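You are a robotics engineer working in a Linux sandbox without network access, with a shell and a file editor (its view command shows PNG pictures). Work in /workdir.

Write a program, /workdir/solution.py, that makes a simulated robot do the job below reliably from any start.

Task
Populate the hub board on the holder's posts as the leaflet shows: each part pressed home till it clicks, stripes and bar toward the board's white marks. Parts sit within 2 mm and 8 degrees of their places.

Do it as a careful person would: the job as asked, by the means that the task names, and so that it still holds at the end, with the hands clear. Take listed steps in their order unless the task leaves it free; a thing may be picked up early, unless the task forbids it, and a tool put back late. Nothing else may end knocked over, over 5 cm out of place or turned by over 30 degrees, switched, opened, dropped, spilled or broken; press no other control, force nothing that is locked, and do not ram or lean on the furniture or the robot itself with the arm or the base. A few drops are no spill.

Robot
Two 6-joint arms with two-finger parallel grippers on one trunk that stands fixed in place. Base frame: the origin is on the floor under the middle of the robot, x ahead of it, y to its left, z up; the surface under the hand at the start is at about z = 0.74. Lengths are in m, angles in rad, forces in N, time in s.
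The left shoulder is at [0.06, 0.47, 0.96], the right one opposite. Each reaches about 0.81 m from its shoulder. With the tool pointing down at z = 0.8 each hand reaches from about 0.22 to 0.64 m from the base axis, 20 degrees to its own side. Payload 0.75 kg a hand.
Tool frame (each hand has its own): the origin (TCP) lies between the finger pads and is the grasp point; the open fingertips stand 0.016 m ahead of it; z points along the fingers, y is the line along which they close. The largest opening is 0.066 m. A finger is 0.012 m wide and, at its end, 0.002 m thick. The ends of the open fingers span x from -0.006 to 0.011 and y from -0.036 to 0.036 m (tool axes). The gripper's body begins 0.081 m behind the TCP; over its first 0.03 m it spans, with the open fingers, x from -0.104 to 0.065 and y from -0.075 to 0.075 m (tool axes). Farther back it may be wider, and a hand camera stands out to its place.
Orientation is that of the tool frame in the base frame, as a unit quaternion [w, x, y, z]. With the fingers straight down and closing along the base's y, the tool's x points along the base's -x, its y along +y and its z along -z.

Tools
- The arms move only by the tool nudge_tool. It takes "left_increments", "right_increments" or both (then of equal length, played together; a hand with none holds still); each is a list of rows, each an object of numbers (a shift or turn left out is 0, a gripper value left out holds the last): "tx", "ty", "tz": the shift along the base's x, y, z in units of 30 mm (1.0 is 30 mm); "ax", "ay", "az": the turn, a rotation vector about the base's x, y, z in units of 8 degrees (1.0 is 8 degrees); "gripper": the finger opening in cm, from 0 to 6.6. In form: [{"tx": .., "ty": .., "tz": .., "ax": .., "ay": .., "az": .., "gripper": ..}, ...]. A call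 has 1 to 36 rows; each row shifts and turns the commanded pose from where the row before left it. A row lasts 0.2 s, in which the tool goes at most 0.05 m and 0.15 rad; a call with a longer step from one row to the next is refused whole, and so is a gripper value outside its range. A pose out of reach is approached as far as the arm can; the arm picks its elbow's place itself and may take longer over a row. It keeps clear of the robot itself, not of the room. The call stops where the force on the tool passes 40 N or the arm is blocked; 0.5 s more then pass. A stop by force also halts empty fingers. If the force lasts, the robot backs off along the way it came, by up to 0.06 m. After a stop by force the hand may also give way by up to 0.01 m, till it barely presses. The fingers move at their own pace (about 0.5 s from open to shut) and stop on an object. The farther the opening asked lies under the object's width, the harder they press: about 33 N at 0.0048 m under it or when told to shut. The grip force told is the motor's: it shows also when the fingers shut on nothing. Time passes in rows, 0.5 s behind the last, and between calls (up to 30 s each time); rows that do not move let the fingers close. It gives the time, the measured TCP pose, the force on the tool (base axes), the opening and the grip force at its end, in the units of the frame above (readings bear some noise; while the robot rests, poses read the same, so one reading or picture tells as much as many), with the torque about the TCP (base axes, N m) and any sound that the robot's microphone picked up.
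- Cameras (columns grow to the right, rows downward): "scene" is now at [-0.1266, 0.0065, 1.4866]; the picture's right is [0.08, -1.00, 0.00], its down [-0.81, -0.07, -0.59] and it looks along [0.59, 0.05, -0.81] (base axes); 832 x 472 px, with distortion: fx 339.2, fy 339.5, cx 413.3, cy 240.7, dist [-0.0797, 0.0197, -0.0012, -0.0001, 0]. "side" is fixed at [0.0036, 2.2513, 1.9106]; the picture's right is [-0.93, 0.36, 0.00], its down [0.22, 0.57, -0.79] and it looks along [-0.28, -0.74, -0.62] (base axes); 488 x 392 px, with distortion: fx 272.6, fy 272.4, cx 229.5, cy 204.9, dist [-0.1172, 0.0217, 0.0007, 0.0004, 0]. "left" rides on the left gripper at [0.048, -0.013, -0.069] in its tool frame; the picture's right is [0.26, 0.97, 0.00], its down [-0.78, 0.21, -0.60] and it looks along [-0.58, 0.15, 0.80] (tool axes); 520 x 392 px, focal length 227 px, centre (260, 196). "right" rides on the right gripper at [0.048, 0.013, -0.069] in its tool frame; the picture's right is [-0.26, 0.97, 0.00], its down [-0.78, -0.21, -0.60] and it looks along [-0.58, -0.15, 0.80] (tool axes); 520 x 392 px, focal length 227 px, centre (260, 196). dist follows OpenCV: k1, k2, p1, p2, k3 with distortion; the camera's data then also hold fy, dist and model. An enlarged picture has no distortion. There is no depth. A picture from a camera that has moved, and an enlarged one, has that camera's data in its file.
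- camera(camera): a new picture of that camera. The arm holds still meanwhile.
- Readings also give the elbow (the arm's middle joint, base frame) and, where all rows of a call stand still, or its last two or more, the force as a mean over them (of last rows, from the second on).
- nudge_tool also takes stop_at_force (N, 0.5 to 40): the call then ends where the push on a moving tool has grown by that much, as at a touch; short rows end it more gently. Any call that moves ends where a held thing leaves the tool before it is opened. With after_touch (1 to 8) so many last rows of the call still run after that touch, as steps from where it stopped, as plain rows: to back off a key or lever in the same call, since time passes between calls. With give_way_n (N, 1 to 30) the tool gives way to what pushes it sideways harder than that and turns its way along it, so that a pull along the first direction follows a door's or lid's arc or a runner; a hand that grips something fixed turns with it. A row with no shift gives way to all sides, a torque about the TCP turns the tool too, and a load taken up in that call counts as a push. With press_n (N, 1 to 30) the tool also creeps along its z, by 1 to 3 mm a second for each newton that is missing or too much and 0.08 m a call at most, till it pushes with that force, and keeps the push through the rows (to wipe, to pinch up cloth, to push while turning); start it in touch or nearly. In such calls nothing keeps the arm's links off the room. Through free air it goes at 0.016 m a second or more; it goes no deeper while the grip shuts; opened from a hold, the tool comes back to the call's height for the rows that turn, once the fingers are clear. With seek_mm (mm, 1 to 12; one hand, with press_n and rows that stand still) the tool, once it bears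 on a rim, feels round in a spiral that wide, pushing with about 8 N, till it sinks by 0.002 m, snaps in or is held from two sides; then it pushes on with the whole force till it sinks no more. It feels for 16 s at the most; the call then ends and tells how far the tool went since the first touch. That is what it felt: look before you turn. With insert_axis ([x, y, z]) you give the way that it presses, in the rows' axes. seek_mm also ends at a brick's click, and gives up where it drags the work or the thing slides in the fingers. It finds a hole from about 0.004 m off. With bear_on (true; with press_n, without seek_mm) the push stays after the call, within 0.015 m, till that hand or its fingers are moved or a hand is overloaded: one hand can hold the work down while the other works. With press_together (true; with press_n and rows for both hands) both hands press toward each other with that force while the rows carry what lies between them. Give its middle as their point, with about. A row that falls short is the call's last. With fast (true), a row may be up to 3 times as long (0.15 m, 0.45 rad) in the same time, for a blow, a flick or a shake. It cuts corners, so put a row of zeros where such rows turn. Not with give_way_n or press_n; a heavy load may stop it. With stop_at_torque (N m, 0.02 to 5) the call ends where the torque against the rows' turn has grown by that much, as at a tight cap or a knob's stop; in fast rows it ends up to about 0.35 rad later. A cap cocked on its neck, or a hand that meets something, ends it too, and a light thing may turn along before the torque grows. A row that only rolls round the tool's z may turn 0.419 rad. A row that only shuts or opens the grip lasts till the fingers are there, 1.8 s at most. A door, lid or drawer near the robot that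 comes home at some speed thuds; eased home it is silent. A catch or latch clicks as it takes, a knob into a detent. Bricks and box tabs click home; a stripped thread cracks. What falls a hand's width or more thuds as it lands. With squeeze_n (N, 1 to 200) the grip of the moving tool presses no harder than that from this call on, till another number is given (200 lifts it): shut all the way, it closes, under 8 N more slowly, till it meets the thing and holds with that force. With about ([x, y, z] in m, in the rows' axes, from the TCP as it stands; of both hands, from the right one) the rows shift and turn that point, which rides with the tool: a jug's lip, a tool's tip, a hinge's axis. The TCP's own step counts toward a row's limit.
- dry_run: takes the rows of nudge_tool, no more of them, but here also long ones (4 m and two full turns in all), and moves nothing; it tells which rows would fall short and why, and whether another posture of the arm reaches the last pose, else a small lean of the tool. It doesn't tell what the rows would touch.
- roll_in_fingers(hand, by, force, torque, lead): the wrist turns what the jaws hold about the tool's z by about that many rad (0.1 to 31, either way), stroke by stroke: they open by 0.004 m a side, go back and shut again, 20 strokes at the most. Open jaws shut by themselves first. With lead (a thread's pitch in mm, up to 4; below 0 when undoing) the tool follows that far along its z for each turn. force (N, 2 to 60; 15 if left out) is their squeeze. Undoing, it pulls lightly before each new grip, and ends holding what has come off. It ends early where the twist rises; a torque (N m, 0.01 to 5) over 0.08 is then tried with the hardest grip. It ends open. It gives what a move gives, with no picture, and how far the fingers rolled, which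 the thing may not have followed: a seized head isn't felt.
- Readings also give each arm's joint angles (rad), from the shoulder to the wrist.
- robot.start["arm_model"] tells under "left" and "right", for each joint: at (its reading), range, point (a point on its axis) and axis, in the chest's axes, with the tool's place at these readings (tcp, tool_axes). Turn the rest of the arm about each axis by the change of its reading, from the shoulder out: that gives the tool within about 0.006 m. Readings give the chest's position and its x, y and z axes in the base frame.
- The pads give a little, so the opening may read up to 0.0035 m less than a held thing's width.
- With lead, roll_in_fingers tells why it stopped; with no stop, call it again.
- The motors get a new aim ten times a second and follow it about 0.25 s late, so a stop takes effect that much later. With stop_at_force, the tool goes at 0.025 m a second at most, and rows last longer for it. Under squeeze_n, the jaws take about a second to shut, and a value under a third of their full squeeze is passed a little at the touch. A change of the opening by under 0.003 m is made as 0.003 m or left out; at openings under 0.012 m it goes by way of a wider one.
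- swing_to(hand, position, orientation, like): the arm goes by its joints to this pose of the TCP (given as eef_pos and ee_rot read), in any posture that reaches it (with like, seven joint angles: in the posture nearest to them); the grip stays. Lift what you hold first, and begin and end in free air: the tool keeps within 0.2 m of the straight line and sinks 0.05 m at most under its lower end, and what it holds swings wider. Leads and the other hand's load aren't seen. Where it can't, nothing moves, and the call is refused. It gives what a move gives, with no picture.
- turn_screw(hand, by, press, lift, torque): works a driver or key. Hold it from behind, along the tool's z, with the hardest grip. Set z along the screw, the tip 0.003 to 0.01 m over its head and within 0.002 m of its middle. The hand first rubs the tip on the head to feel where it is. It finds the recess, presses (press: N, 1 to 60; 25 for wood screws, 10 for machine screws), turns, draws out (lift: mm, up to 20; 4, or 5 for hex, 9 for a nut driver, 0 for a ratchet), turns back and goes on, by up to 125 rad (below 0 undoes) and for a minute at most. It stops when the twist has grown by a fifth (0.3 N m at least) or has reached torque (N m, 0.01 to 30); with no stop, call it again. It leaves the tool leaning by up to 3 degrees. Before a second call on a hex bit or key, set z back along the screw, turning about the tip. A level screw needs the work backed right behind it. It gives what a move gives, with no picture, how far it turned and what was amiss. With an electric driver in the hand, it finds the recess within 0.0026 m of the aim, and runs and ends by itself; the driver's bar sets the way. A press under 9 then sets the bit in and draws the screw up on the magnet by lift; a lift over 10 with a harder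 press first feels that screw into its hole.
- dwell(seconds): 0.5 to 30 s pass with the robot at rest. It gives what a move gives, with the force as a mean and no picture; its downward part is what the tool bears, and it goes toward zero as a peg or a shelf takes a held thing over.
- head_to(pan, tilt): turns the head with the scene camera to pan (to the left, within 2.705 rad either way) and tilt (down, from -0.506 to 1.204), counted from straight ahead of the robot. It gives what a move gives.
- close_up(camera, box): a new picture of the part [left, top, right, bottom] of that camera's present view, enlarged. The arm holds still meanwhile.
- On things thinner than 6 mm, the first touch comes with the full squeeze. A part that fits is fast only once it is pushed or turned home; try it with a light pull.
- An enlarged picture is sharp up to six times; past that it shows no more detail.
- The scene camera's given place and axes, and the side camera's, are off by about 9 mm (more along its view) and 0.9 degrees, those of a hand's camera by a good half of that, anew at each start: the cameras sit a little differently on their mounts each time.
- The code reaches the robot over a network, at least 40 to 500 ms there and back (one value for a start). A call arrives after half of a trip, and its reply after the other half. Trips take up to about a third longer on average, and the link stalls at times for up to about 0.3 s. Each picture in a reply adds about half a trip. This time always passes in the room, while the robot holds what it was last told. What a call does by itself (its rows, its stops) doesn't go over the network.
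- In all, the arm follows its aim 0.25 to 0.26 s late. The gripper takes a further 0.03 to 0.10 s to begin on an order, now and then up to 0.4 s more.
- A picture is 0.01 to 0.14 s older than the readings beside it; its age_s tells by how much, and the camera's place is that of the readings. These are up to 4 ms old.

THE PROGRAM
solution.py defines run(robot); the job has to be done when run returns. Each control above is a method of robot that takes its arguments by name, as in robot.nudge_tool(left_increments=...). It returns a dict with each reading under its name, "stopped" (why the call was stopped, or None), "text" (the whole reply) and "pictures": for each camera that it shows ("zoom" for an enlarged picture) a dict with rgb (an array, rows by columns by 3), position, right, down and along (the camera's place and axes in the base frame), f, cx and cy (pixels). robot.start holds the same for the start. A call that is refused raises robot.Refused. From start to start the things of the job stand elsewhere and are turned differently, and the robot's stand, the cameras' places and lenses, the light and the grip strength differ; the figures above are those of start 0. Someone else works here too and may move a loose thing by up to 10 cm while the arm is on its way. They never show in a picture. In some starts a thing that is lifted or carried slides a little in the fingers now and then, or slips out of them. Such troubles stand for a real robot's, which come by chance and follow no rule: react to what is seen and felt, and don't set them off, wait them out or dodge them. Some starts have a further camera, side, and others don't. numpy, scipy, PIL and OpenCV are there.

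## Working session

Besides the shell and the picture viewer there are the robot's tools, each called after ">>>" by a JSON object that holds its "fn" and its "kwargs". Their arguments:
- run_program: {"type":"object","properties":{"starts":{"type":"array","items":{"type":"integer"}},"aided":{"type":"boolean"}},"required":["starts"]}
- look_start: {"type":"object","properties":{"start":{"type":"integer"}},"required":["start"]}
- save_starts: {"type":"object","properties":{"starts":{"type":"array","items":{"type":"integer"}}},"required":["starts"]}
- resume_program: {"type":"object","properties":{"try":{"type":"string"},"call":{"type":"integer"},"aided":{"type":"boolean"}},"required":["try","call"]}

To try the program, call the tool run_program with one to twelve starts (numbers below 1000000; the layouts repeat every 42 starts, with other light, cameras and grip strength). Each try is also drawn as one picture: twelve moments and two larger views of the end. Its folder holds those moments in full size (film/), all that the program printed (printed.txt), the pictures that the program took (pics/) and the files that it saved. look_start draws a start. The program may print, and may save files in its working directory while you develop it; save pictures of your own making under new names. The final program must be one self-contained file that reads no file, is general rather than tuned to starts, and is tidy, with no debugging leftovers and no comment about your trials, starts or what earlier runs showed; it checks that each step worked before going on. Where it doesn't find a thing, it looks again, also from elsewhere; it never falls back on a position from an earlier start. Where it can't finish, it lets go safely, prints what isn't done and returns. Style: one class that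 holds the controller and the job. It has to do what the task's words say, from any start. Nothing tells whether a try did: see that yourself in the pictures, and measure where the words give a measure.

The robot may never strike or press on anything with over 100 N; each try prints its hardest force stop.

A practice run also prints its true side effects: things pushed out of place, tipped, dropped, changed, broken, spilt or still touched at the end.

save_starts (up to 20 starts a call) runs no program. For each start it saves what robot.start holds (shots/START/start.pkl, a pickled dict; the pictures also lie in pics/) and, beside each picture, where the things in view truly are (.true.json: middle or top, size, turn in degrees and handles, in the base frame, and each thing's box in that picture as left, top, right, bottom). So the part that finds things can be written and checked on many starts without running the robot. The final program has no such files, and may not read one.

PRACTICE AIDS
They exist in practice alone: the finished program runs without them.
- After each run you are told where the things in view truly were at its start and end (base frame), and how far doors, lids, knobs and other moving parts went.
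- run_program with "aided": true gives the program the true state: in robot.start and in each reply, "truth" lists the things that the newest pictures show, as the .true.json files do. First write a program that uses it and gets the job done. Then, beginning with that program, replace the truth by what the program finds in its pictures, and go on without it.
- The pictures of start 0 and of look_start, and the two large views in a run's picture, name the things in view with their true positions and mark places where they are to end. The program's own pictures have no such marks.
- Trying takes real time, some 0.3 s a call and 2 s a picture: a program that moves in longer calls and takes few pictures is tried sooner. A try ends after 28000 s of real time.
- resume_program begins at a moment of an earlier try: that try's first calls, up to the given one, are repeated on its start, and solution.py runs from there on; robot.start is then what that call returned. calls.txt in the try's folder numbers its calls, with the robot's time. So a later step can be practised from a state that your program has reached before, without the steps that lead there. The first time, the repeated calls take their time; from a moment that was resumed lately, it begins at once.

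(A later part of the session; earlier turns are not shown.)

```bash
cd /workdir && sed -n 291,570p src/g_parts.py
```

```text
        self.close_on(taker, goal, offer.width, 7, 11 * goal[:3, 2])
        self.arms[taker].part = Record(kind=part.kind, hold=inverse(self.tool(taker)) @ T, known=None, pins_seen=part.pins_seen)
        self.arms[taker].part.hold[1, 3] = offer.hold[1, 3]
        self.let_go(giver, 6)
        self.draw_apart(giver)

    # ------------------------------------------------------------ seating a part

    def measure_at_seat(self, hand, seat, pulled_from=None):
        """Measure the board and the held part in the same two views; true if the part is made out.

        If the board has come up with a part that was pulled at, the part is put back and let go.
        """
        arm, model, (width, depth, height) = self.arms[hand], board_model(self.filled), PARTS[seat[0]].size
        holes = apply(self.seat_poses(seat)[0], np.array([(x, y, 1.) for x, y in PARTS[seat[0]].pins[:2]]))
        arm.squeeze = FIRM
        self.grip(hand, 0)
        if arm.gap < 1.5:
            raise RuntimeError(f'a {seat[0]} has slipped out')
        views = self.views_of_hold(hand, self.watch(hand, holes))
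        body = placed(self.tool(hand) @ arm.part.hold, [box_solid(np.array([-width, width, -depth, depth, 0, 2 * height]) / 2)])
        beside = [Record(**{**vars(view), 'screens': view.screens + placed(inverse(view.camera), body)}) for view in views]
        fit = track(model, self.plates['board'], beside, 4, doubt([.002, .002, .02], [3, 3, 1.5]))
        if fit.share < .42 or abs(fit.pose[2, 3] - BOARD_ON_POSTS) > 3.5:
            if pulled_from is not None:
                self.follow(hand, [self.straight(hand, self.tool(hand), pulled_from)], 6., learning=0)
                self.abandon(hand, 4)
            self.withdraw(hand, 30 * EZ)
            self.park(hand)
            self.sight_holder()
            self.plates['board'] = self.board_home()
            self.map_room()
            raise RuntimeError('the board is not where it was')
        self.plates['board'], self.plates['holder'] = fit.pose, fit.pose @ shift((HOLDER_TOP - BOARD_ON_POSTS) * EZ)
        self.map_room()
        for view, print_view in zip(views, beside):
            view.camera, view.doubt = shift(-register(print_view, model, fit.pose, 1.)[0]) @ view.camera, .08
        return self.fit_hold(hand, views)

    def feel_in(self, hand, home, wander):
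        """Tap the pins on the board, correcting each tap by the last, until they drop into their holes."""
        arm = self.arms[hand]
        length = pin_length(arm.part.kind)
        for gain in (.6, .5, .45, .4, .4, .35, .35, .35):
            aside = np.r_[self.random.normal(0, wander, 2), 0]
            self.come_in(hand, shift(aside + (length - TAP_DEPTH) * EZ) @ home @ inverse(arm.part.hold), -(TAP_DEPTH + 4) * EZ, 0)
            error = apply(self.tool(hand) @ arm.part.hold, -length * EZ) - home[:3, 3]
            if error[2] < -1.6:
                return
            arm.bias = arm.bias - np.r_[(error - aside)[:2] * gain, error[2] > .6]

    def press(self, hand, point, way, step=3):
        """Press straight down with a point of the tool, in steps of some N, till there is a snap or it has sunk by way."""
        arm, snaps = self.arms[hand], self.snaps
        q, start = arm.q, apply(self.tool(hand), point)
        give = -jacobian(hand, q + arm.calibration[:6], point)[2] / STIFFNESS
        with suppress(RuntimeError):
            for force in range(8, 43 + 3 * step, step):
                self.send(hand, [q + force * give], rest=1)
                moved = apply(self.tool(hand), point) - start
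                if self.snaps > snaps or norm(arm.force) > 27 + 3 * step or moved[2] < -way or norm(moved[:2]) > 2.5:
                    break
        self.send(hand, [arm.q], rest=1)

    def press_on_top(self, hand, seat, travel):
        """Let go of a part that stands in its holes, and press it home with the shut fingertips."""
        T, snaps = self.tool(hand), self.snaps
        edge = TIP + np.clip(-T[2, 0] / .1, -1, 1) * (TIP_HIGH - TIP_LOW) / 2 * EX
        top = apply(self.seat_poses(seat)[0], (hull_points(seat[0])[:, 2].max() + 1.5) * EZ)
        T = shift(top - apply(T, edge)) @ T
        self.abandon(hand, travel)
        self.withdraw(hand, (T[2, 3] + 10 - self.tool(hand)[2, 3]) * EZ)
        self.grip(hand, 0)
        for step in (3, 5, 9):
            self.settle(hand, shift(4 * EZ) @ T, -8 * EZ, .8, 8)
            self.come_in(hand, shift(-2 * EZ) @ T, -8 * EZ, 0)
            self.press(hand, edge, 3.5, step)
            self.withdraw(hand, 8 * EZ)
            if self.snaps > snaps:
                return
        raise RuntimeError(f'a {seat[0]} does not snap')

    def work_in(self, hand, seat, option):
        """Bring the held part over its seat, feel it into its holes and press it till it is home.

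        A part that stands in its holes but resists is gripped anew, so that it can straighten, and at last pressed on its top.
        """
        arm, kind, snaps, presses, pulled_from = self.arms[hand], seat[0], self.snaps, 0, None
        length = pin_length(kind)
        self.travel(hand, self.solve(hand, shift(28 * EZ) @ option.tool))
        self.come_in(hand, shift((length + 5) * EZ) @ option.tool, -7 * EZ)
        for attempt in range(12):
            made_out, pulled_from = self.measure_at_seat(hand, seat, pulled_from), None
            home = self.seat_poses(seat)[option.way_round]
            offset = inverse(home) @ self.tool(hand) @ arm.part.hold
            tips = apply(offset, -length * EZ)
            leeway = 2.2 if tips[2] < -2 and kind != 'chip' else 1.
            entered = tips[2] < -1.2 and norm(tips[:2]) < leeway and abs(twist(offset)[2]) < .09
            if self.snaps > snaps:
                return
            if entered and presses == 2 and offset[2, 3] < .5:      # flush without a snap: it is held the wrong way up
                break
            if entered and presses == 2 and tips[2] < -2.2:
                return self.press_on_top(hand, seat, option.travel)
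            if entered and presses < 2:
                if presses and tips[2] < -2:
                    self.grip(hand, arm.gap + 4)
                    self.grip(hand, 0)
                self.press(hand, arm.part.hold[:3, 3], offset[2, 3] + 1)
                presses += 1
            elif tips[2] < -1:
                presses, pulled_from = 0, self.tool(hand)
                outward = home[:3, 1] * np.clip(tips[1], -2, 2) * (kind == 'chip')
                self.withdraw(hand, (4 - tips[2]) * EZ + outward)
            elif not made_out:
                raise RuntimeError(f'the held {kind} is not made out')
            elif option.way_round in self.rate_at_seat(hand, one_hold(kind, arm.part.hold), seat, -.3).way_round:
                presses, hover = 0, shift((length + 2.2) * EZ) @ home @ inverse(arm.part.hold)
                self.make_room(hand, self.solve(hand, hover), 8)
                self.settle(hand, hover, -8 * EZ, 1.1)
                self.feel_in(hand, home, .05 * attempt + .01)
            else:
                raise RuntimeError(f'the hold of a {kind} does not suit its seat')
            if self.snaps > snaps:
                return
        arm.part.known = False
        raise RuntimeError(f'a {kind} does not go into its holes')

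    def insert(self, hand, seat, option):
        """Seat the held part and let it go."""
        snaps = self.snaps
        try:
            self.work_in(hand, seat, option)
        except RuntimeError:
            if self.snaps == snaps:
                raise
        self.filled += (seat,)
        self.map_room()
        self.let_go(hand, option.travel)
        self.withdraw(hand, 32 * EZ)

    def advance(self, seat):
        """Take the next step toward filling a seat; true once it is filled."""
        if seat in self.filled:
            return True
        kind, hand, relay = seat[0], self.carrier(), RELAY_COST + 3 * min(self.setbacks, 3)
        if hand is None:
            parts, takers = self.search_for(kind), self.takers(seat)
            plans = [self.plan_pick(part, seat, takers, relay) for part in parts]
            plan = min(plans, key=lambda plan: plan.cost, default=Record(cost=np.inf))
            if plan.cost == np.inf:
                raise RuntimeError(f'no {kind} is within reach')
            return self.pick_up(plan)
        part = self.arms[hand].part
        if part.known is None:
            self.check_hold(hand)
        if part.known and part.kind == kind:
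            options = self.rate_at_seat(hand, one_hold(kind, part.hold), seat, .2)
            takers = self.rate_at_seat(OTHER[hand], upright_holds(kind), seat)
            offers = with_cost(takers, crossing_cost(part.hold, self.arms[hand].gap + 1, takers))
            if options.cost.min(initial=np.inf) < min(offers.cost.min(initial=np.inf) + HANDOVER_COST, relay) + 3:
                if kind in KEYED and not part.pins_seen:
                    part.known = part.pins_seen = self.check_pins(hand)
                    return False
                return self.insert(hand, seat, subset(options, options.cost.argmin()))
            meeting = self.plan_meeting(hand, offers)
            if meeting:
                meeting.takers = takers
                return self.hand_over(hand, meeting)
        self.setbacks += .5
        return self.put_down(hand)

    # ------------------------------------------------------------ the whole job

    def bring_near(self):
        """Take the next step toward moving the parts that the growing board would cut off; true when none is left."""
        if self.carrier():
            return self.put_down(self.carrier())
        self.survey()
        board, filled, plans = self.plates['board'], self.filled, []
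        for part in self.loose if self.setbacks < 5 else ():
            if apply(inverse(self.plates['holder']), part.pose[:3, 3])[1] > -75:
                last = max(i for i, step in enumerate(STEPS) if any(seat[0] == part.kind for seat in step))
                self.plates['board'], self.filled = self.board_home(), tuple(sum(STEPS[:last + 1], []))
                later = self.plan_lift(part).cost
                self.plates['board'], self.filled = board, filled
                plan = self.plan_lift(part)
                plans += [plan] if later > max(9, plan.cost + 2) else []
        return self.pick_up(min(plans, key=lambda plan: plan.cost)) if plans else True

    def inspect(self):
        """Look the board over from several sides; a part that never shows on its seat does not count as fitted."""
        board, unseen, pictures = self.plates['board'], set(self.filled), []
        while len(pictures) < (6 if unseen else 2):
            picture = self.look(board[:3, 3], 140, pictures[-3:], (170, 200), (.9, 1.2))
            offset, _ = register(view_of(picture, board[:3, 3], 70), board_model(self.filled), board, 4)
            picture.camera = shift(-offset) @ picture.camera
            pictures.append(picture)
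            for seat in list(unseen):
                T = board @ seat_pose(seat)
                view = view_of(picture, middle_of(seat[0], T), 22, .05)
                if refine(part_model(seat[0]), T[None], [view], doubt=doubt(.03, .4))[0].share > .4:
                    unseen.remove(seat)
        self.filled = tuple(seat for seat in self.filled if seat not in unseen)
        if unseen:
            raise RuntimeError('not all parts show on their seats')
        return True

    def fit_parts(self):
        """Fill the open seats; true once all parts show on theirs."""
        for seat in self.open_seats():
            self.persist(30, self.advance, seat)
        return self.inspect()

    def stand_clear(self):
        """Take the next step toward having both hands empty and parked; true once they are."""
        hand = self.carrier()
        if hand:
            return self.lower_board(hand) if self.arms[hand].part.kind == 'board' else self.put_down(hand)
        self.park_both()
        return True

    def recover(self):
        """After a setback, find out what the hands still hold, and bring them clear of each other and of the table."""
        for hand, arm in self.arms.items():
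            if arm.part is not None:
                self.grip(hand, 0)
                if arm.gap > 1.5:
                    arm.part.known = arm.part.known and None
                    continue
                if arm.part.kind == 'board':
                    self.plates['board'] = self.tool(hand) @ arm.part.hold
                    self.plates['board'][2, 3] = BOARD_ON_RISERS
                else:
                    self.losses.append((arm.part.kind, apply(self.tool(hand), TIP)))
            if arm.pinching or arm.part is not None:
                self.let_go(hand, 5)
        if norm(apply(self.tool('left'), TIP) - apply(self.tool('right'), TIP)) < STANDOFF - 15:
            self.draw_apart(OTHER[self.carrier() or 'left'])
        for hand, arm in self.arms.items():
            if self.lowest(hand, arm.q) < SAFE_HEIGHT - 25:
                self.make_room(hand, self.solve(hand, shift(30 * EZ) @ self.tool(hand)), 5)
                self.withdraw(hand, 30 * EZ)

    def persist(self, tries, step, *arguments):
        """Repeat a step until it tells that its aim is met, recovering from what goes wrong."""
        self.setbacks, trouble = 0, None
        for _ in range(tries):
            try:
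                if trouble:
                    self.recover()
                trouble = None
                if step(*arguments):
                    return
            except (RuntimeError, ValueError, self.robot.Refused) as error:
                self.setbacks, trouble = self.setbacks + 1, error
        raise RuntimeError(trouble or 'a step took too many tries')

    def assemble(self):
        """Do the whole job, or as much of it as can be done."""
        try:
            self.persist(4, self.calibrate)
            self.persist(4, self.survey, set(PARTS), .17)
            self.persist(24, self.bring_near)
            self.persist(16, self.mount_board)
            self.persist(4, self.survey, set(PARTS))
            self.persist(24, self.bring_near)
            self.persist(3, self.fit_parts)
        except (RuntimeError, TimeoutError) as trouble:
            print(f"Not done, as {trouble}: {', '.join(seat[0] for seat in SEATS if seat not in self.filled)}.")
        self.deadline = np.inf
        try:
            self.persist(8, self.stand_clear)
        except RuntimeError as trouble:
            print(f'The hands are not clear, as {trouble}.')


def run(robot):
    HubAssembler(robot).assemble()
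```

```bash
cd /workdir && cat src/f_find.py; cat dev/wrap.py
```

```text
    # ------------------------------------------------------------ finding the parts

    def missing(self):
        """The kinds of the parts that are neither on the board, nor in a hand, nor known to lie about."""
        known = self.loose + [arm.part for arm in self.arms.values() if arm.part is not None]
        return Counter(seat[0] for seat in SEATS if seat not in self.filled) - Counter(part.kind for part in known)

    def spots(self, picture, plane, odd, faintest):
        """Places on the table, each with its strength, where a picture's map on a plane has its peaks."""
        row, column = np.nonzero((odd == cv2.dilate(odd, np.ones((15, 15)))) & (odd > faintest))
        points = apply(plane, np.c_[column - odd.shape[1] / 2, row - odd.shape[0] / 2, 0 * row])
        pixels, eye = project(picture, points), picture.camera[:3, 3]
        for _ in range(2):
            points = on_plane(picture, pixels, height_at(self.ground, points)[:, None] + 4)
        depth, board = apply(inverse(self.plates['mat']), points)[:, 1], self.plates['board']
        on_board = np.abs(apply(inverse(board), on_plane(picture, pixels, board[2, 3])))
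        posts = np.vstack([apply(self.plates['holder'], POSTS + z * EZ) for z in (0, 12)]), np.full(8, 11)
        rays = np.linspace(points, eye + .2 * (points - eye), 80, axis=1), np.zeros(80)
        hiding = [posts] + [arm_balls(hand, self.arms[hand].q) for hand in HANDS if not picture.screens]
        keep = ((depth > SURVEY_ROWS[0]) & (depth < SURVEY_ROWS[1]) & ~behind_screens(picture.screens, eye, points, -6)
                & ((on_board[:, :2] > np.array(BOARD_SIZE) / 2 + 3).any(1) | bool(picture.screens))
                & np.all([gap_between(rays, balls) > 0 for balls in hiding]
                         + [~within(outline[:, :2], points[:, :2], 8) for outline in self.clutter], 0))
        ledge = np.ptp(height_at(self.ground, points[:, None] + 7 * direction(np.arange(8) * np.pi / 4)), axis=1) > 1
        strength = odd[row, column] - .08 * ledge - .08 * (depth > LEAFLET_FOOT)
        return [Record(point=points[i], strength=strength[i]) for i in np.flatnonzero(keep & (strength > faintest))]

    def rested(self, kind, T):
        """The pose of a loose part, set level and on the ground where it nearly is."""
        tilt = levelling(kind, T)
        if norm(tilt) < .06:
            T = about(turn(tilt), middle_of(kind, T)) @ T
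        points = apply(T, hull_points(kind))
        clearance = (points[:, 2] - height_at(self.ground, points)).min()
        return shift(-clearance * EZ * (-1.8 < clearance < 3)) @ T

    def fresh_views(self, pictures, point, known):
        """Views of a point, without the edges of known parts."""
        views = [view_of(picture, point, 26, .6) for picture in pictures]
        for view, (kind, T) in product(views, known):
            if norm(middle_of(kind, T) - point) < 45:
                view.strength *= ~within(in_view(view, apply(T, hull_points(kind))), view.points, .7)
        return views

    def busiest(self, views, point):
        """The spot near a point where the views show the most edges."""
        offsets = np.stack(grid(*[np.arange(-16, 17, 2)] * 2, [0]), -1)
        points = np.c_[(point + offsets)[:, :2], height_at(self.ground, point + offsets) + 4]
        busy = np.min([busyness(view, points) for view in views], 0) * (1 - (norm(offsets) / 32) ** 2)
        return Record(point=points[busy.argmax()], strength=busy.max() / 200)

    def examine(self, point, kinds):
        """The part of one of these kinds that lies at a point, or None; and a spot beside it that may be another."""
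        pictures = [self.look(point, 58)]
        pictures.append(self.look(point, 58, pictures))
        views = self.fresh_views(pictures, point, self.standing())
        part, spot = identify(views, point, kinds, False), self.busiest(views, point)
        if part.share < .56 and (part.share > .38 or spot.strength > .12):
            point = middle_of(part.kind, part.pose) if part.share > .47 else spot.point
            pictures.append(self.look(point, 54, pictures))
            closer = identify(self.fresh_views(pictures, point, self.standing()), point, kinds, True)
            part = max(part, closer, key=lambda fit: fit.score)
        if part.share < .5:
            return None, None
        part.pose, part.just_laid = self.rested(part.kind, part.pose), False
        return part, self.busiest(self.fresh_views(pictures, point, self.standing() + [(part.kind, part.pose)]), point)

    def examine_spots(self, spots, wanted):
        """Examine spots, the likeliest first, for as long as parts of the wanted kinds are missing."""
        last = self.plates['mat'][:3, 3]
        while self.missing().keys() & wanted:
            known = np.reshape([middle_of(*part) for part in self.standing()], (-1, 3))
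            spots = [spot for spot in spots if (norm(known - spot.point) > 12).all()]
            if not spots:
                return
            blanks = np.reshape(self.blanks, (-1, 3))
            spots.sort(key=lambda spot: min(spot.strength, .25) - norm(spot.point - last) / 8000
                       - .15 * (norm(blanks - spot.point) < 8).sum())
            last = spots.pop().point
            part, beside = self.examine(last, list(PARTS))
            if part and self.missing()[part.kind] and (norm(known - middle_of(part.kind, part.pose)) > 7).all():
                self.loose.append(part)
                self.map_room()
                spots += [beside] if beside.strength > .14 else []
            else:
                self.blanks.append(last)

    def survey(self, wanted=(), faintest=.12):
        """Look from the head: first at what has changed since the last time, then for missing parts of the wanted kinds."""
        picture, plane = self.overview(), self.plates['mat'] @ shift(4 * EZ)
        change = changed_spots(self.last_survey or picture, picture, plane, SURVEY_SIZE)
        self.last_survey, self.clutter = picture, find_clutter(picture, self.plates['mat'], (1100, 440))
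        loose, self.loose = self.loose, []
        for part in loose:
            point = middle_of(part.kind, part.pose)
            u, v, _ = apply(inverse(plane), on_plane(picture, project(picture, [point]), plane[2, 3])[0])
            if part.just_laid or map_coordinates(change, [[v + SURVEY_SIZE[1] / 2], [u + SURVEY_SIZE[0] / 2]], order=1) < .09:
                self.loose.append(part)
            else:
                self.losses.append((part.kind, point))
            part.just_laid = False
        self.map_room()
        if self.missing():
            odd = odd_spots(picture, plane, SURVEY_SIZE)
            self.examine_spots(self.spots(picture, plane, np.minimum(odd, 2 * change - .08), .06), set(PARTS))
            self.examine_spots(self.spots(picture, plane, odd, faintest), wanted)
        while self.losses:
            kind, point = self.losses.pop()
            self.comb([point], {kind})
        return True

    def comb(self, points, wanted):
        """Look with the hands round some points of the table for missing parts of the wanted kinds."""
        for point in points:
            if self.missing().keys() & wanted:
                place = pose(self.plates['mat'][:3, :3], np.r_[point[:2], height_at(self.ground, point) + 4])
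                picture = self.look(place[:3, 3], 170, distances=(210, 250), elevations=(1., 1.3))
                self.examine_spots(self.spots(picture, place, odd_spots(picture, place, (170, 170)), .12), wanted)

    def search_for(self, kind):
        """The loose parts of a kind; where none is known, the whole table is searched, ever more closely."""
        def known():
            return [part for part in self.loose if part.kind == kind]
        self.survey()
        if not known():
            self.survey({kind}, .07)
        if not known():
            self.combings += 1
            if self.combings > 3:
                raise TimeoutError(f'a {kind} is nowhere to be found')
            v, u = grid((35, 165, -135, -50), np.arange(-330, 331, 110))
            self.comb(apply(self.plates['mat'], np.c_[u, v, 0 * u]), {kind})
        return known()

    # ------------------------------------------------------------ the board

    def find_plate(self, name, colour, size):
        """Look from the head for a plate that is not where it was."""
        corners = find_corners(self.overview(), colour, size, self.plates[name])
        if corners is not None:
            self.plates[name] = plate_pose(corners)
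            self.map_room()

    def sight_holder(self):
        pictures = []
        for _ in range(4):
            holder = self.plates['holder']
            pictures.append(self.look(holder[:3, 3], 210, pictures[-1:], (220, 260), (1., 1.3)))
            fit = track(holder_model(), holder, [view_of(pictures[-1], holder[:3, 3], 115, .01)], 14,
                        doubt([.001, .001, .05], [8, 8, .1]))
            if fit.share > .5:
                self.plates['holder'] = frame(EZ, fit.pose[:3, 0], np.r_[fit.pose[:2, 3], HOLDER_TOP])
                return self.plates['holder']
            self.find_plate('holder', 'black', HOLDER_SIZE)
        raise RuntimeError('the holder is not in sight')

    def sight_board(self, board):
        """The pose of the empty board, from its holes; None if it is not near the given pose."""
        pictures, marks = [], apply(board, HOLES['board'][::6] + 2 * EZ)
        for _ in range(2):
            pictures.append(self.look(board[:3, 3], 160, pictures, (180, 230), marks=marks))
            found = find_holes(pictures[-1], HOLES['board'], board)
            if found:
                return pictures[-1].camera @ inverse(found.camera)
        return None

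    def board_home(self):
        return self.plates['holder'] @ shift((BOARD_ON_POSTS - HOLDER_TOP) * EZ)

    def mount_board(self):
        """Take the next step toward having the board on the posts; true once it is seen to sit there."""
        if self.carrier():
            self.lower_board(self.carrier())
            return False
        board = self.sight_board(self.plates['board'])
        if board is None:
            self.find_plate('board', 'yellow', BOARD_SIZE)
            return False
        self.plates['board'] = board
        self.map_room()
        self.sight_holder()
        if norm(apply(board, POSTS) - apply(self.board_home(), POSTS)).max() > 2.6:
            self.take_board(board)
            return False
        self.plates['board'] = frame(EZ, board[:3, 0], np.r_[board[:2, 3], BOARD_ON_POSTS])
        self.map_room()
        return True

    def take_board(self, board):
        """Lift the board by its headers, for the posts or else for a place on the risers that both hands reach."""
        between = self.plates['board on risers'] @ shift([20, -28, 0])
        goals = [(self.board_home(), 0)] + [(between, 3.5)] * bool(norm(between[:3, 3] - board[:3, 3]) > 15)
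        self.map_room('headers')
        choices = [(hand, goal, self.rate(hand, self.rate(hand, with_cost(board_holds(), price), goal), board))
                   for hand, (goal, price) in product(HANDS, goals)]
        self.map_room()
        hand, goal, holds = min(choices, key=lambda choice: choice[2].cost.min(initial=np.inf))
        if not len(holds.cost):
            raise RuntimeError('the board is out of reach')
        best, headers = subset(holds, self.cheapest(holds.cost)[0]), apply(board, np.r_[CHIP_SEAT, 0])
        self.travel(hand, self.solve(hand, shift(35 * EZ) @ best.tool), 34)
        fit = track(board_model(), board, [view_of(self.picture(hand, headers, 80), headers, 40, .02)], 5,
                    doubt([.002, .002, .02], [3, 3, .2]))
        if fit.share < .25:
            raise RuntimeError('the board is not where it was')
        self.close_on(hand, fit.pose @ inverse(best.hold), best.width, best.travel, -14 * EZ)
        self.arms[hand].part = Record(kind='board', hold=inverse(self.tool(hand)) @ fit.pose, goal=goal, known=True)
        self.withdraw(hand, 28 * EZ)

    def lower_board(self, hand):
        """Carry the board over its goal, line it up while the other hand watches, and let it down."""
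        part, home = self.arms[hand].part, self.arms[hand].part.goal
        self.follow(hand, [self.straight(hand, self.tool(hand), shift(26 * EZ) @ home @ inverse(part.hold))], 15.)
        self.plates['board'] = hover = shift(12 * EZ) @ home
        self.map_room()
        for _ in range(4):
            self.settle(hand, hover @ inverse(part.hold), -10 * EZ, 1.5)
            expected = self.tool(hand) @ part.hold
            board = self.sight_board(expected)
            if board is not None:
                part.hold = inverse(self.tool(hand)) @ board
                if norm(apply(board, POSTS) - apply(expected, POSTS)).max() < 1.6:
                    break
        self.settle(hand, shift(7.5 * EZ) @ home @ inverse(part.hold), -8 * EZ, .8, 11)
        self.come_in(hand, shift(-1.5 * EZ) @ home @ inverse(part.hold), -9 * EZ, 0)
        self.plates['board'] = home
        self.let_go(hand, 9)
        self.withdraw(hand, 35 * EZ)
        self.park(hand)

    # ------------------------------------------------------------ gripping

    def carrier(self):
        """The hand that holds something, if any."""
        return next((hand for hand in HANDS if self.arms[hand].part is not None), None)

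    def close_on(self, hand, T, width, travel, way, rough=False, squeeze=FIRM):
        """Bring the fingers round a thing of some width, along a way, and shut them on it."""
        arm = self.arms[hand]
        self.follow(hand, [self.straight(hand, self.tool(hand), shift(-1.6 * way) @ T)], 12., width + travel)
        self.settle(hand, shift(-way) @ T, .6 * way, 1.3)
        if not (self.settle(hand, T, way, .9, 5 if rough else 11) or rough):
            self.withdraw(hand, -3 * way)
            raise RuntimeError(f'the {hand} hand does not get to its place')
        arm.squeeze = squeeze
        self.grip(hand, 0)
        if arm.gap < 1.5 or not (rough or -2.2 < arm.gap + 1 - width < (1.3 if squeeze == FIRM else 2.2)):
            self.let_go(hand, max(width + travel - arm.gap, 4))
            self.withdraw(hand, -3 * way)
            raise RuntimeError(f'the {hand} fingers missed')

    def let_go(self, hand, travel):
        arm = self.arms[hand]
        arm.part = None
        self.grip(hand, arm.gap + 1 + travel)
        arm.squeeze = FIRM

    def abandon(self, hand, travel):
        """Let go of a part that is not home; it counts as lost until it is found again."""
        part = self.arms[hand].part
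        self.losses.append((part.kind, middle_of(part.kind, self.tool(hand) @ part.hold)))
        self.let_go(hand, travel)

    def draw_apart(self, hand):
        """Draw an open hand back from the part that the other one holds, or else the part out of its fingers."""
        way = -STANDOFF * self.tool(hand)[:3, 2]
        own, other = (self.in_free_air(h, shift([w]) @ self.tool(h))[1][0] for h, w in ((hand, way), (OTHER[hand], -way)))
        self.withdraw(*((OTHER[hand], -way) if other + 3 < own else (hand, way)))
"""dev wrapper: logs calls/pictures, checkpoints"""
import sys,os,traceback; sys.path.insert(0,'/workdir/dev')
from dbg import *
import main
class Counted:
    def __init__(s,robot,n=0): s._r=robot; s.n=n; s.start=robot.start; s.Refused=robot.Refused; s.last=robot.start
    def __getattr__(s,k):
        f=getattr(s._r,k)
        def g(**kw):
            r=f(**kw); s.n+=1; s.last=r; return r
        return g
def fmt(T): return '%s h%.0f'%(np.round(T[:3,3],1),np.degrees(heading(T)))
class Dev(HubAssembler):
    def __init__(s,robot,ck=None):
        s.moves=[]; s.t0=time.time(); s.L=open('log.txt','w',buffering=1); s.depth=0; s.fits=[]; s.keep=True
        if ck:
            n,st=pickle.load(open(ck,'rb')); s.robot=Counted(robot,n); s.__dict__.update({'last_survey':None,**st}); s.map_room(); s.head=HubAssembler.picture(s,'scene')
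        else: super().__init__(Counted(robot))
        for name in('refine',):
            f=getattr(main,name); f=getattr(f,'orig',f)
            def g(model,T,views,*a,f=f,**k):
                r=f(model,T,views,*a,**k); s.fits.append((model,r[0],views)); s.fits=s.fits[-20:]; return r
            g.orig=f; setattr(main,name,g)
    def log(s,*a): print('%d t%.0f'%(s.robot.n,s.reply['t']),*a,file=s.L)
    def picture(s,camera,point=None,span=None):
        if time.time()-s.t0>7300: raise KeyboardInterrupt('real time')
        p=super().picture(camera,point,span); p.hand=camera; p.n=s.robot.n; p.point=point; p.truth=s.robot.last.get('truth')
        if camera in HANDS: p.tool=s.tool(camera); p.gap=s.arms[camera].gap; p.tools={h:(s.tool(h),s.arms[h].gap,copy.deepcopy(s.arms[h].part)) for h in HANDS}
        if s.keep: pickle.dump(p,open('p%04d.pkl'%p.n,'wb'))
        return p
    def send(s,hand,aims=(),gap=None,rest=0):
        a=s.arms[hand]; q0=a.q.copy(); aim0=a.aim.copy()
        try: super().send(hand,aims,gap,rest)
        finally:
            s.moves.append(dict(n=s.robot.n,t=s.reply['t'],h=hand,q0=q0,aim0=aim0,aims=np.array(aims),q=a.q.copy(),F=a.force,gap=a.gap,tool=s.tool(hand),bias=a.bias))
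            for l in s.reply['text'].split('\n'):
                if not l.startswith(('t:','left_','right_','chest','head','left joints allow','right joints allow','stops so far')): s.log('TEXT',l[:300])
    def settle(s,hand,T,way,tol,*a):
        n=len(s.moves)
        try: return super().settle(hand,T,way,tol,*a)
        finally: s.log('  settle',hand[0],tol,' '.join('%.1f,%.1f,%.1f'%tuple(apply(m['tool'],TIP)-apply(T,TIP)) for m in s.moves[n:]))
    def shot(s,tag,fit=None):
        model,f,views=fit or s.fits[-1]
        cv2.imwrite('f%04d_%s.jpg'%(s.robot.n,tag),np.hstack([np.vstack([v.image[...,::-1],overlay(v,[(model,f.pose)])]) for v in views]))
    def examine(s,point,kinds):
        s.fits=[]; r,b=super().examine(point,kinds)
        best=sorted(s.fits,key=lambda f:-f[1].score/len(f[2]))
        name={id(part_model(k)):k for k in PARTS}
        s.log('examine',point.round(),r and '%s %s %s beside %.2f'%(r.kind,middle_of(r.kind,r.pose).round(1),r.pose[2,:3].round(2),b.strength),' '.join('%s:%.0f/%.2f'%(name[id(m)],f.score/len(v),f.share) for m,f,v in best[:3]))
        if best: s.shot('ex',best[0])
        s.fits=[]
        return r,b
    def sight_board(s,b): r=super().sight_board(b); s.log('board',r is not None and (fmt(r),r[2,:2].round(3))); return r
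    def sight_holder(s): r=super().sight_holder(); s.log('holder',fmt(r),s.fits[-1][1].share); s.shot('holder'); return r
    def fit_fingers(s,h): super().fit_fingers(h); F=s.arms[h].fingers; s.log('fingers',h,apply(F,TIP)-TIP,twist(F),[round(f[1].share,2) for f in s.fits[-2:]]); s.shot('fing')
    def fit_hold(s,hand,views,*a):
        p=s.arms[hand].part; h0=p.hold.copy(); n=len(s.fits); r=super().fit_hold(hand,views,*a); f=s.fits[-1][1]
        s.log('  hold'+'B'*len(a),hand[0],p.kind,r,'views',len(views),'share %.2f len %.0f'%(f.share,f.length),'d',middle_of(p.kind,p.hold)-middle_of(p.kind,h0),'rot',twist(p.hold@inverse(h0)),'mid',middle_of(p.kind,p.hold),'gap %.1f'%s.arms[hand].gap,'bite',np.ravel(bite(p.kind,p.hold[None])))
        cv2.imwrite('f%04d_hold.jpg'%s.robot.n,np.hstack([np.vstack([v.image[...,::-1],overlay(v,[(part_model(p.kind),s.tool(hand)@p.hold if r else f.pose),(finger_model(s.arms[hand].gap),s.tool(hand))]+[(board_model(s.filled),s.plates['board'])]*(v.doubt==.08))]) for v in views])); return r
    def pick_up(s,plan):
        k=plan.pick; s.log('PICK',plan.hand,plan.part.kind,middle_of(plan.part.kind,plan.part.pose).round(),'cost %.1f own %.1f'%(plan.cost,k.cost),'rough'*plan.rough,'tilt %.0f'%np.degrees(np.arccos(-k.tool[2,2])),'hz %.2f'%k.hold[2,2],'w',k.width,k.travel,'bite',np.ravel(bite(plan.part.kind,k.hold[None])))
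        super().pick_up(plan)
    def close_on(s,hand,T,width,*a):
        if s.fits: s.log('  last fit %.2f'%s.fits[-1][1].share); s.shot('close')
        try: super().close_on(hand,T,width,*a)
        finally: s.log('  closed gap %.1f for %.1f'%(s.arms[hand].gap,width),'err',apply(inverse(T)@s.tool(hand),TIP)-TIP,twist(inverse(T)@s.tool(hand)))
    def put_down(s,hand): s.log('PUT',hand); super().put_down(hand)
    def hand_over(s,g,m): s.log('HANDOVER from',g,'cost %.1f offer %.1f'%(m.cost,m.offer.cost),'at',s.tool(g,m.q)[:3,3].round(),'w',m.offer.width); super().hand_over(g,m)
    def insert(s,hand,seat,o):
        s.log('INSERT',hand,seat,'cost %.1f tilt %.0f q3 %.2f'%(o.cost,np.degrees(np.arccos(-o.tool[2,2])),s.solve(hand,o.tool)[2]),'travel',o.travel); super().insert(hand,seat,o); s.log('  inserted',seat in s.filled,len(s.filled))
    def measure_at_seat(s,hand,seat,*a):
        b=s.plates['board']; s.fits=[]
        try: return super().measure_at_seat(hand,seat,*a)
        finally:
            D=inverse(b)@s.plates['board']; O=min((inverse(T)@s.tool(hand)@s.arms[hand].part.hold for T in s.seat_poses(seat)),key=lambda D:norm(twist(D)))
            s.log('  board d',D[:3,3],twist(D)*1e3,'share',s.fits and round(s.fits[0][1].share,2),'| tips',apply(O,-pin_length(seat[0])*EZ),'rot',twist(O))
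    def feel_in(s,hand,home,w):
        n=len(s.moves); p=s.arms[hand].part
        try: super().feel_in(hand,home,w)
        finally: s.log('  feel',' '.join('%.1f,%.1f,%.1f/%.0f/%.0fN'%(*(apply(m['tool']@p.hold,-pin_length(p.kind)*EZ)-home[:3,3]),1e3*twist(inverse(home)@m['tool']@p.hold)[2],m['F'][2]) for m in s.moves[n:]))
    def press(s,hand,point,way,*k):
        n=len(s.moves); a=apply(s.tool(hand),point)
        try: super().press(hand,point,way,*k)
        finally: s.log('  press way %.1f'%way,' '.join('%.1f,%.1f,%.1f/%.0fN'%(*(apply(m['tool'],point)-a),m['F'][2]) for m in s.moves[n:]))
    def persist(s,tries,step,*a):
        def f(*a):
            try: return step(*a)
            except (RuntimeError,ValueError,s.robot.Refused) as e:
                s.log('TROUBLE',e)
                if type(e) is not RuntimeError: s.log(traceback.format_exc())
                raise
            finally:
                if s.robot.n!=getattr(s,'lastck',-1): s.lastck=s.robot.n; s.checkpoint(step.__name__)
        super().persist(tries,f,*a)
    def survey(s,*a):
        n=len(s.loose); s.log('SURVEY',a and a[1:]); super().survey(*a); s.log('  surveyed',n,'->',len(s.loose),dict(s.missing())); return True
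    def comb(s,points,wanted):
        if s.missing().keys()&wanted: s.log('COMB',len(points),np.round(points[0]),wanted)
        super().comb(points,wanted)
    def press_on_top(s,*a): s.log('TOP PRESS'); super().press_on_top(*a)
    def advance(s,seat):
        if getattr(s,'lastseat',None)!=seat: s.lastseat=seat; s.log('STAGE',seat,dict(s.missing()))
        return super().advance(seat)
    def inspect(s):
        s.log('STAGE inspect'); n=len(s.filled)
        try: return super().inspect()
        finally: s.log('  inspected',n,len(s.filled))
    def calibrate(s): s.log('STAGE calibrate'); return super().calibrate()
    def explore(s,limit=7000,seats=None):
        import shutil; shutil.copy('/workdir/dev/main.py','main_used.txt'); s.deadline=limit
        try:
            if seats is None: s.assemble()
            else:
                for seat in s.open_seats()[:seats]: s.persist(36,s.advance,seat)
        except Exception: s.log(traceback.format_exc()); s.checkpoint('err'); print('CRASH')
        s.log('END',len(s.filled)); print('filled',len(s.filled))
    def state(s): return {k:v for k,v in s.__dict__.items() if k not in('robot','L','moves','t0','fits','depth','keep','reliefs','ground','head','last_survey')}
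    def checkpoint(s,name):
        pickle.dump((s.robot.n,s.state()),open('ck_%04d_%s.pkl'%(s.robot.n,name),'wb')); pickle.dump(s.moves,open('moves.pkl','wb'))
        s.log('CK real %.0f'%(time.time()-s.t0))
import copy
```

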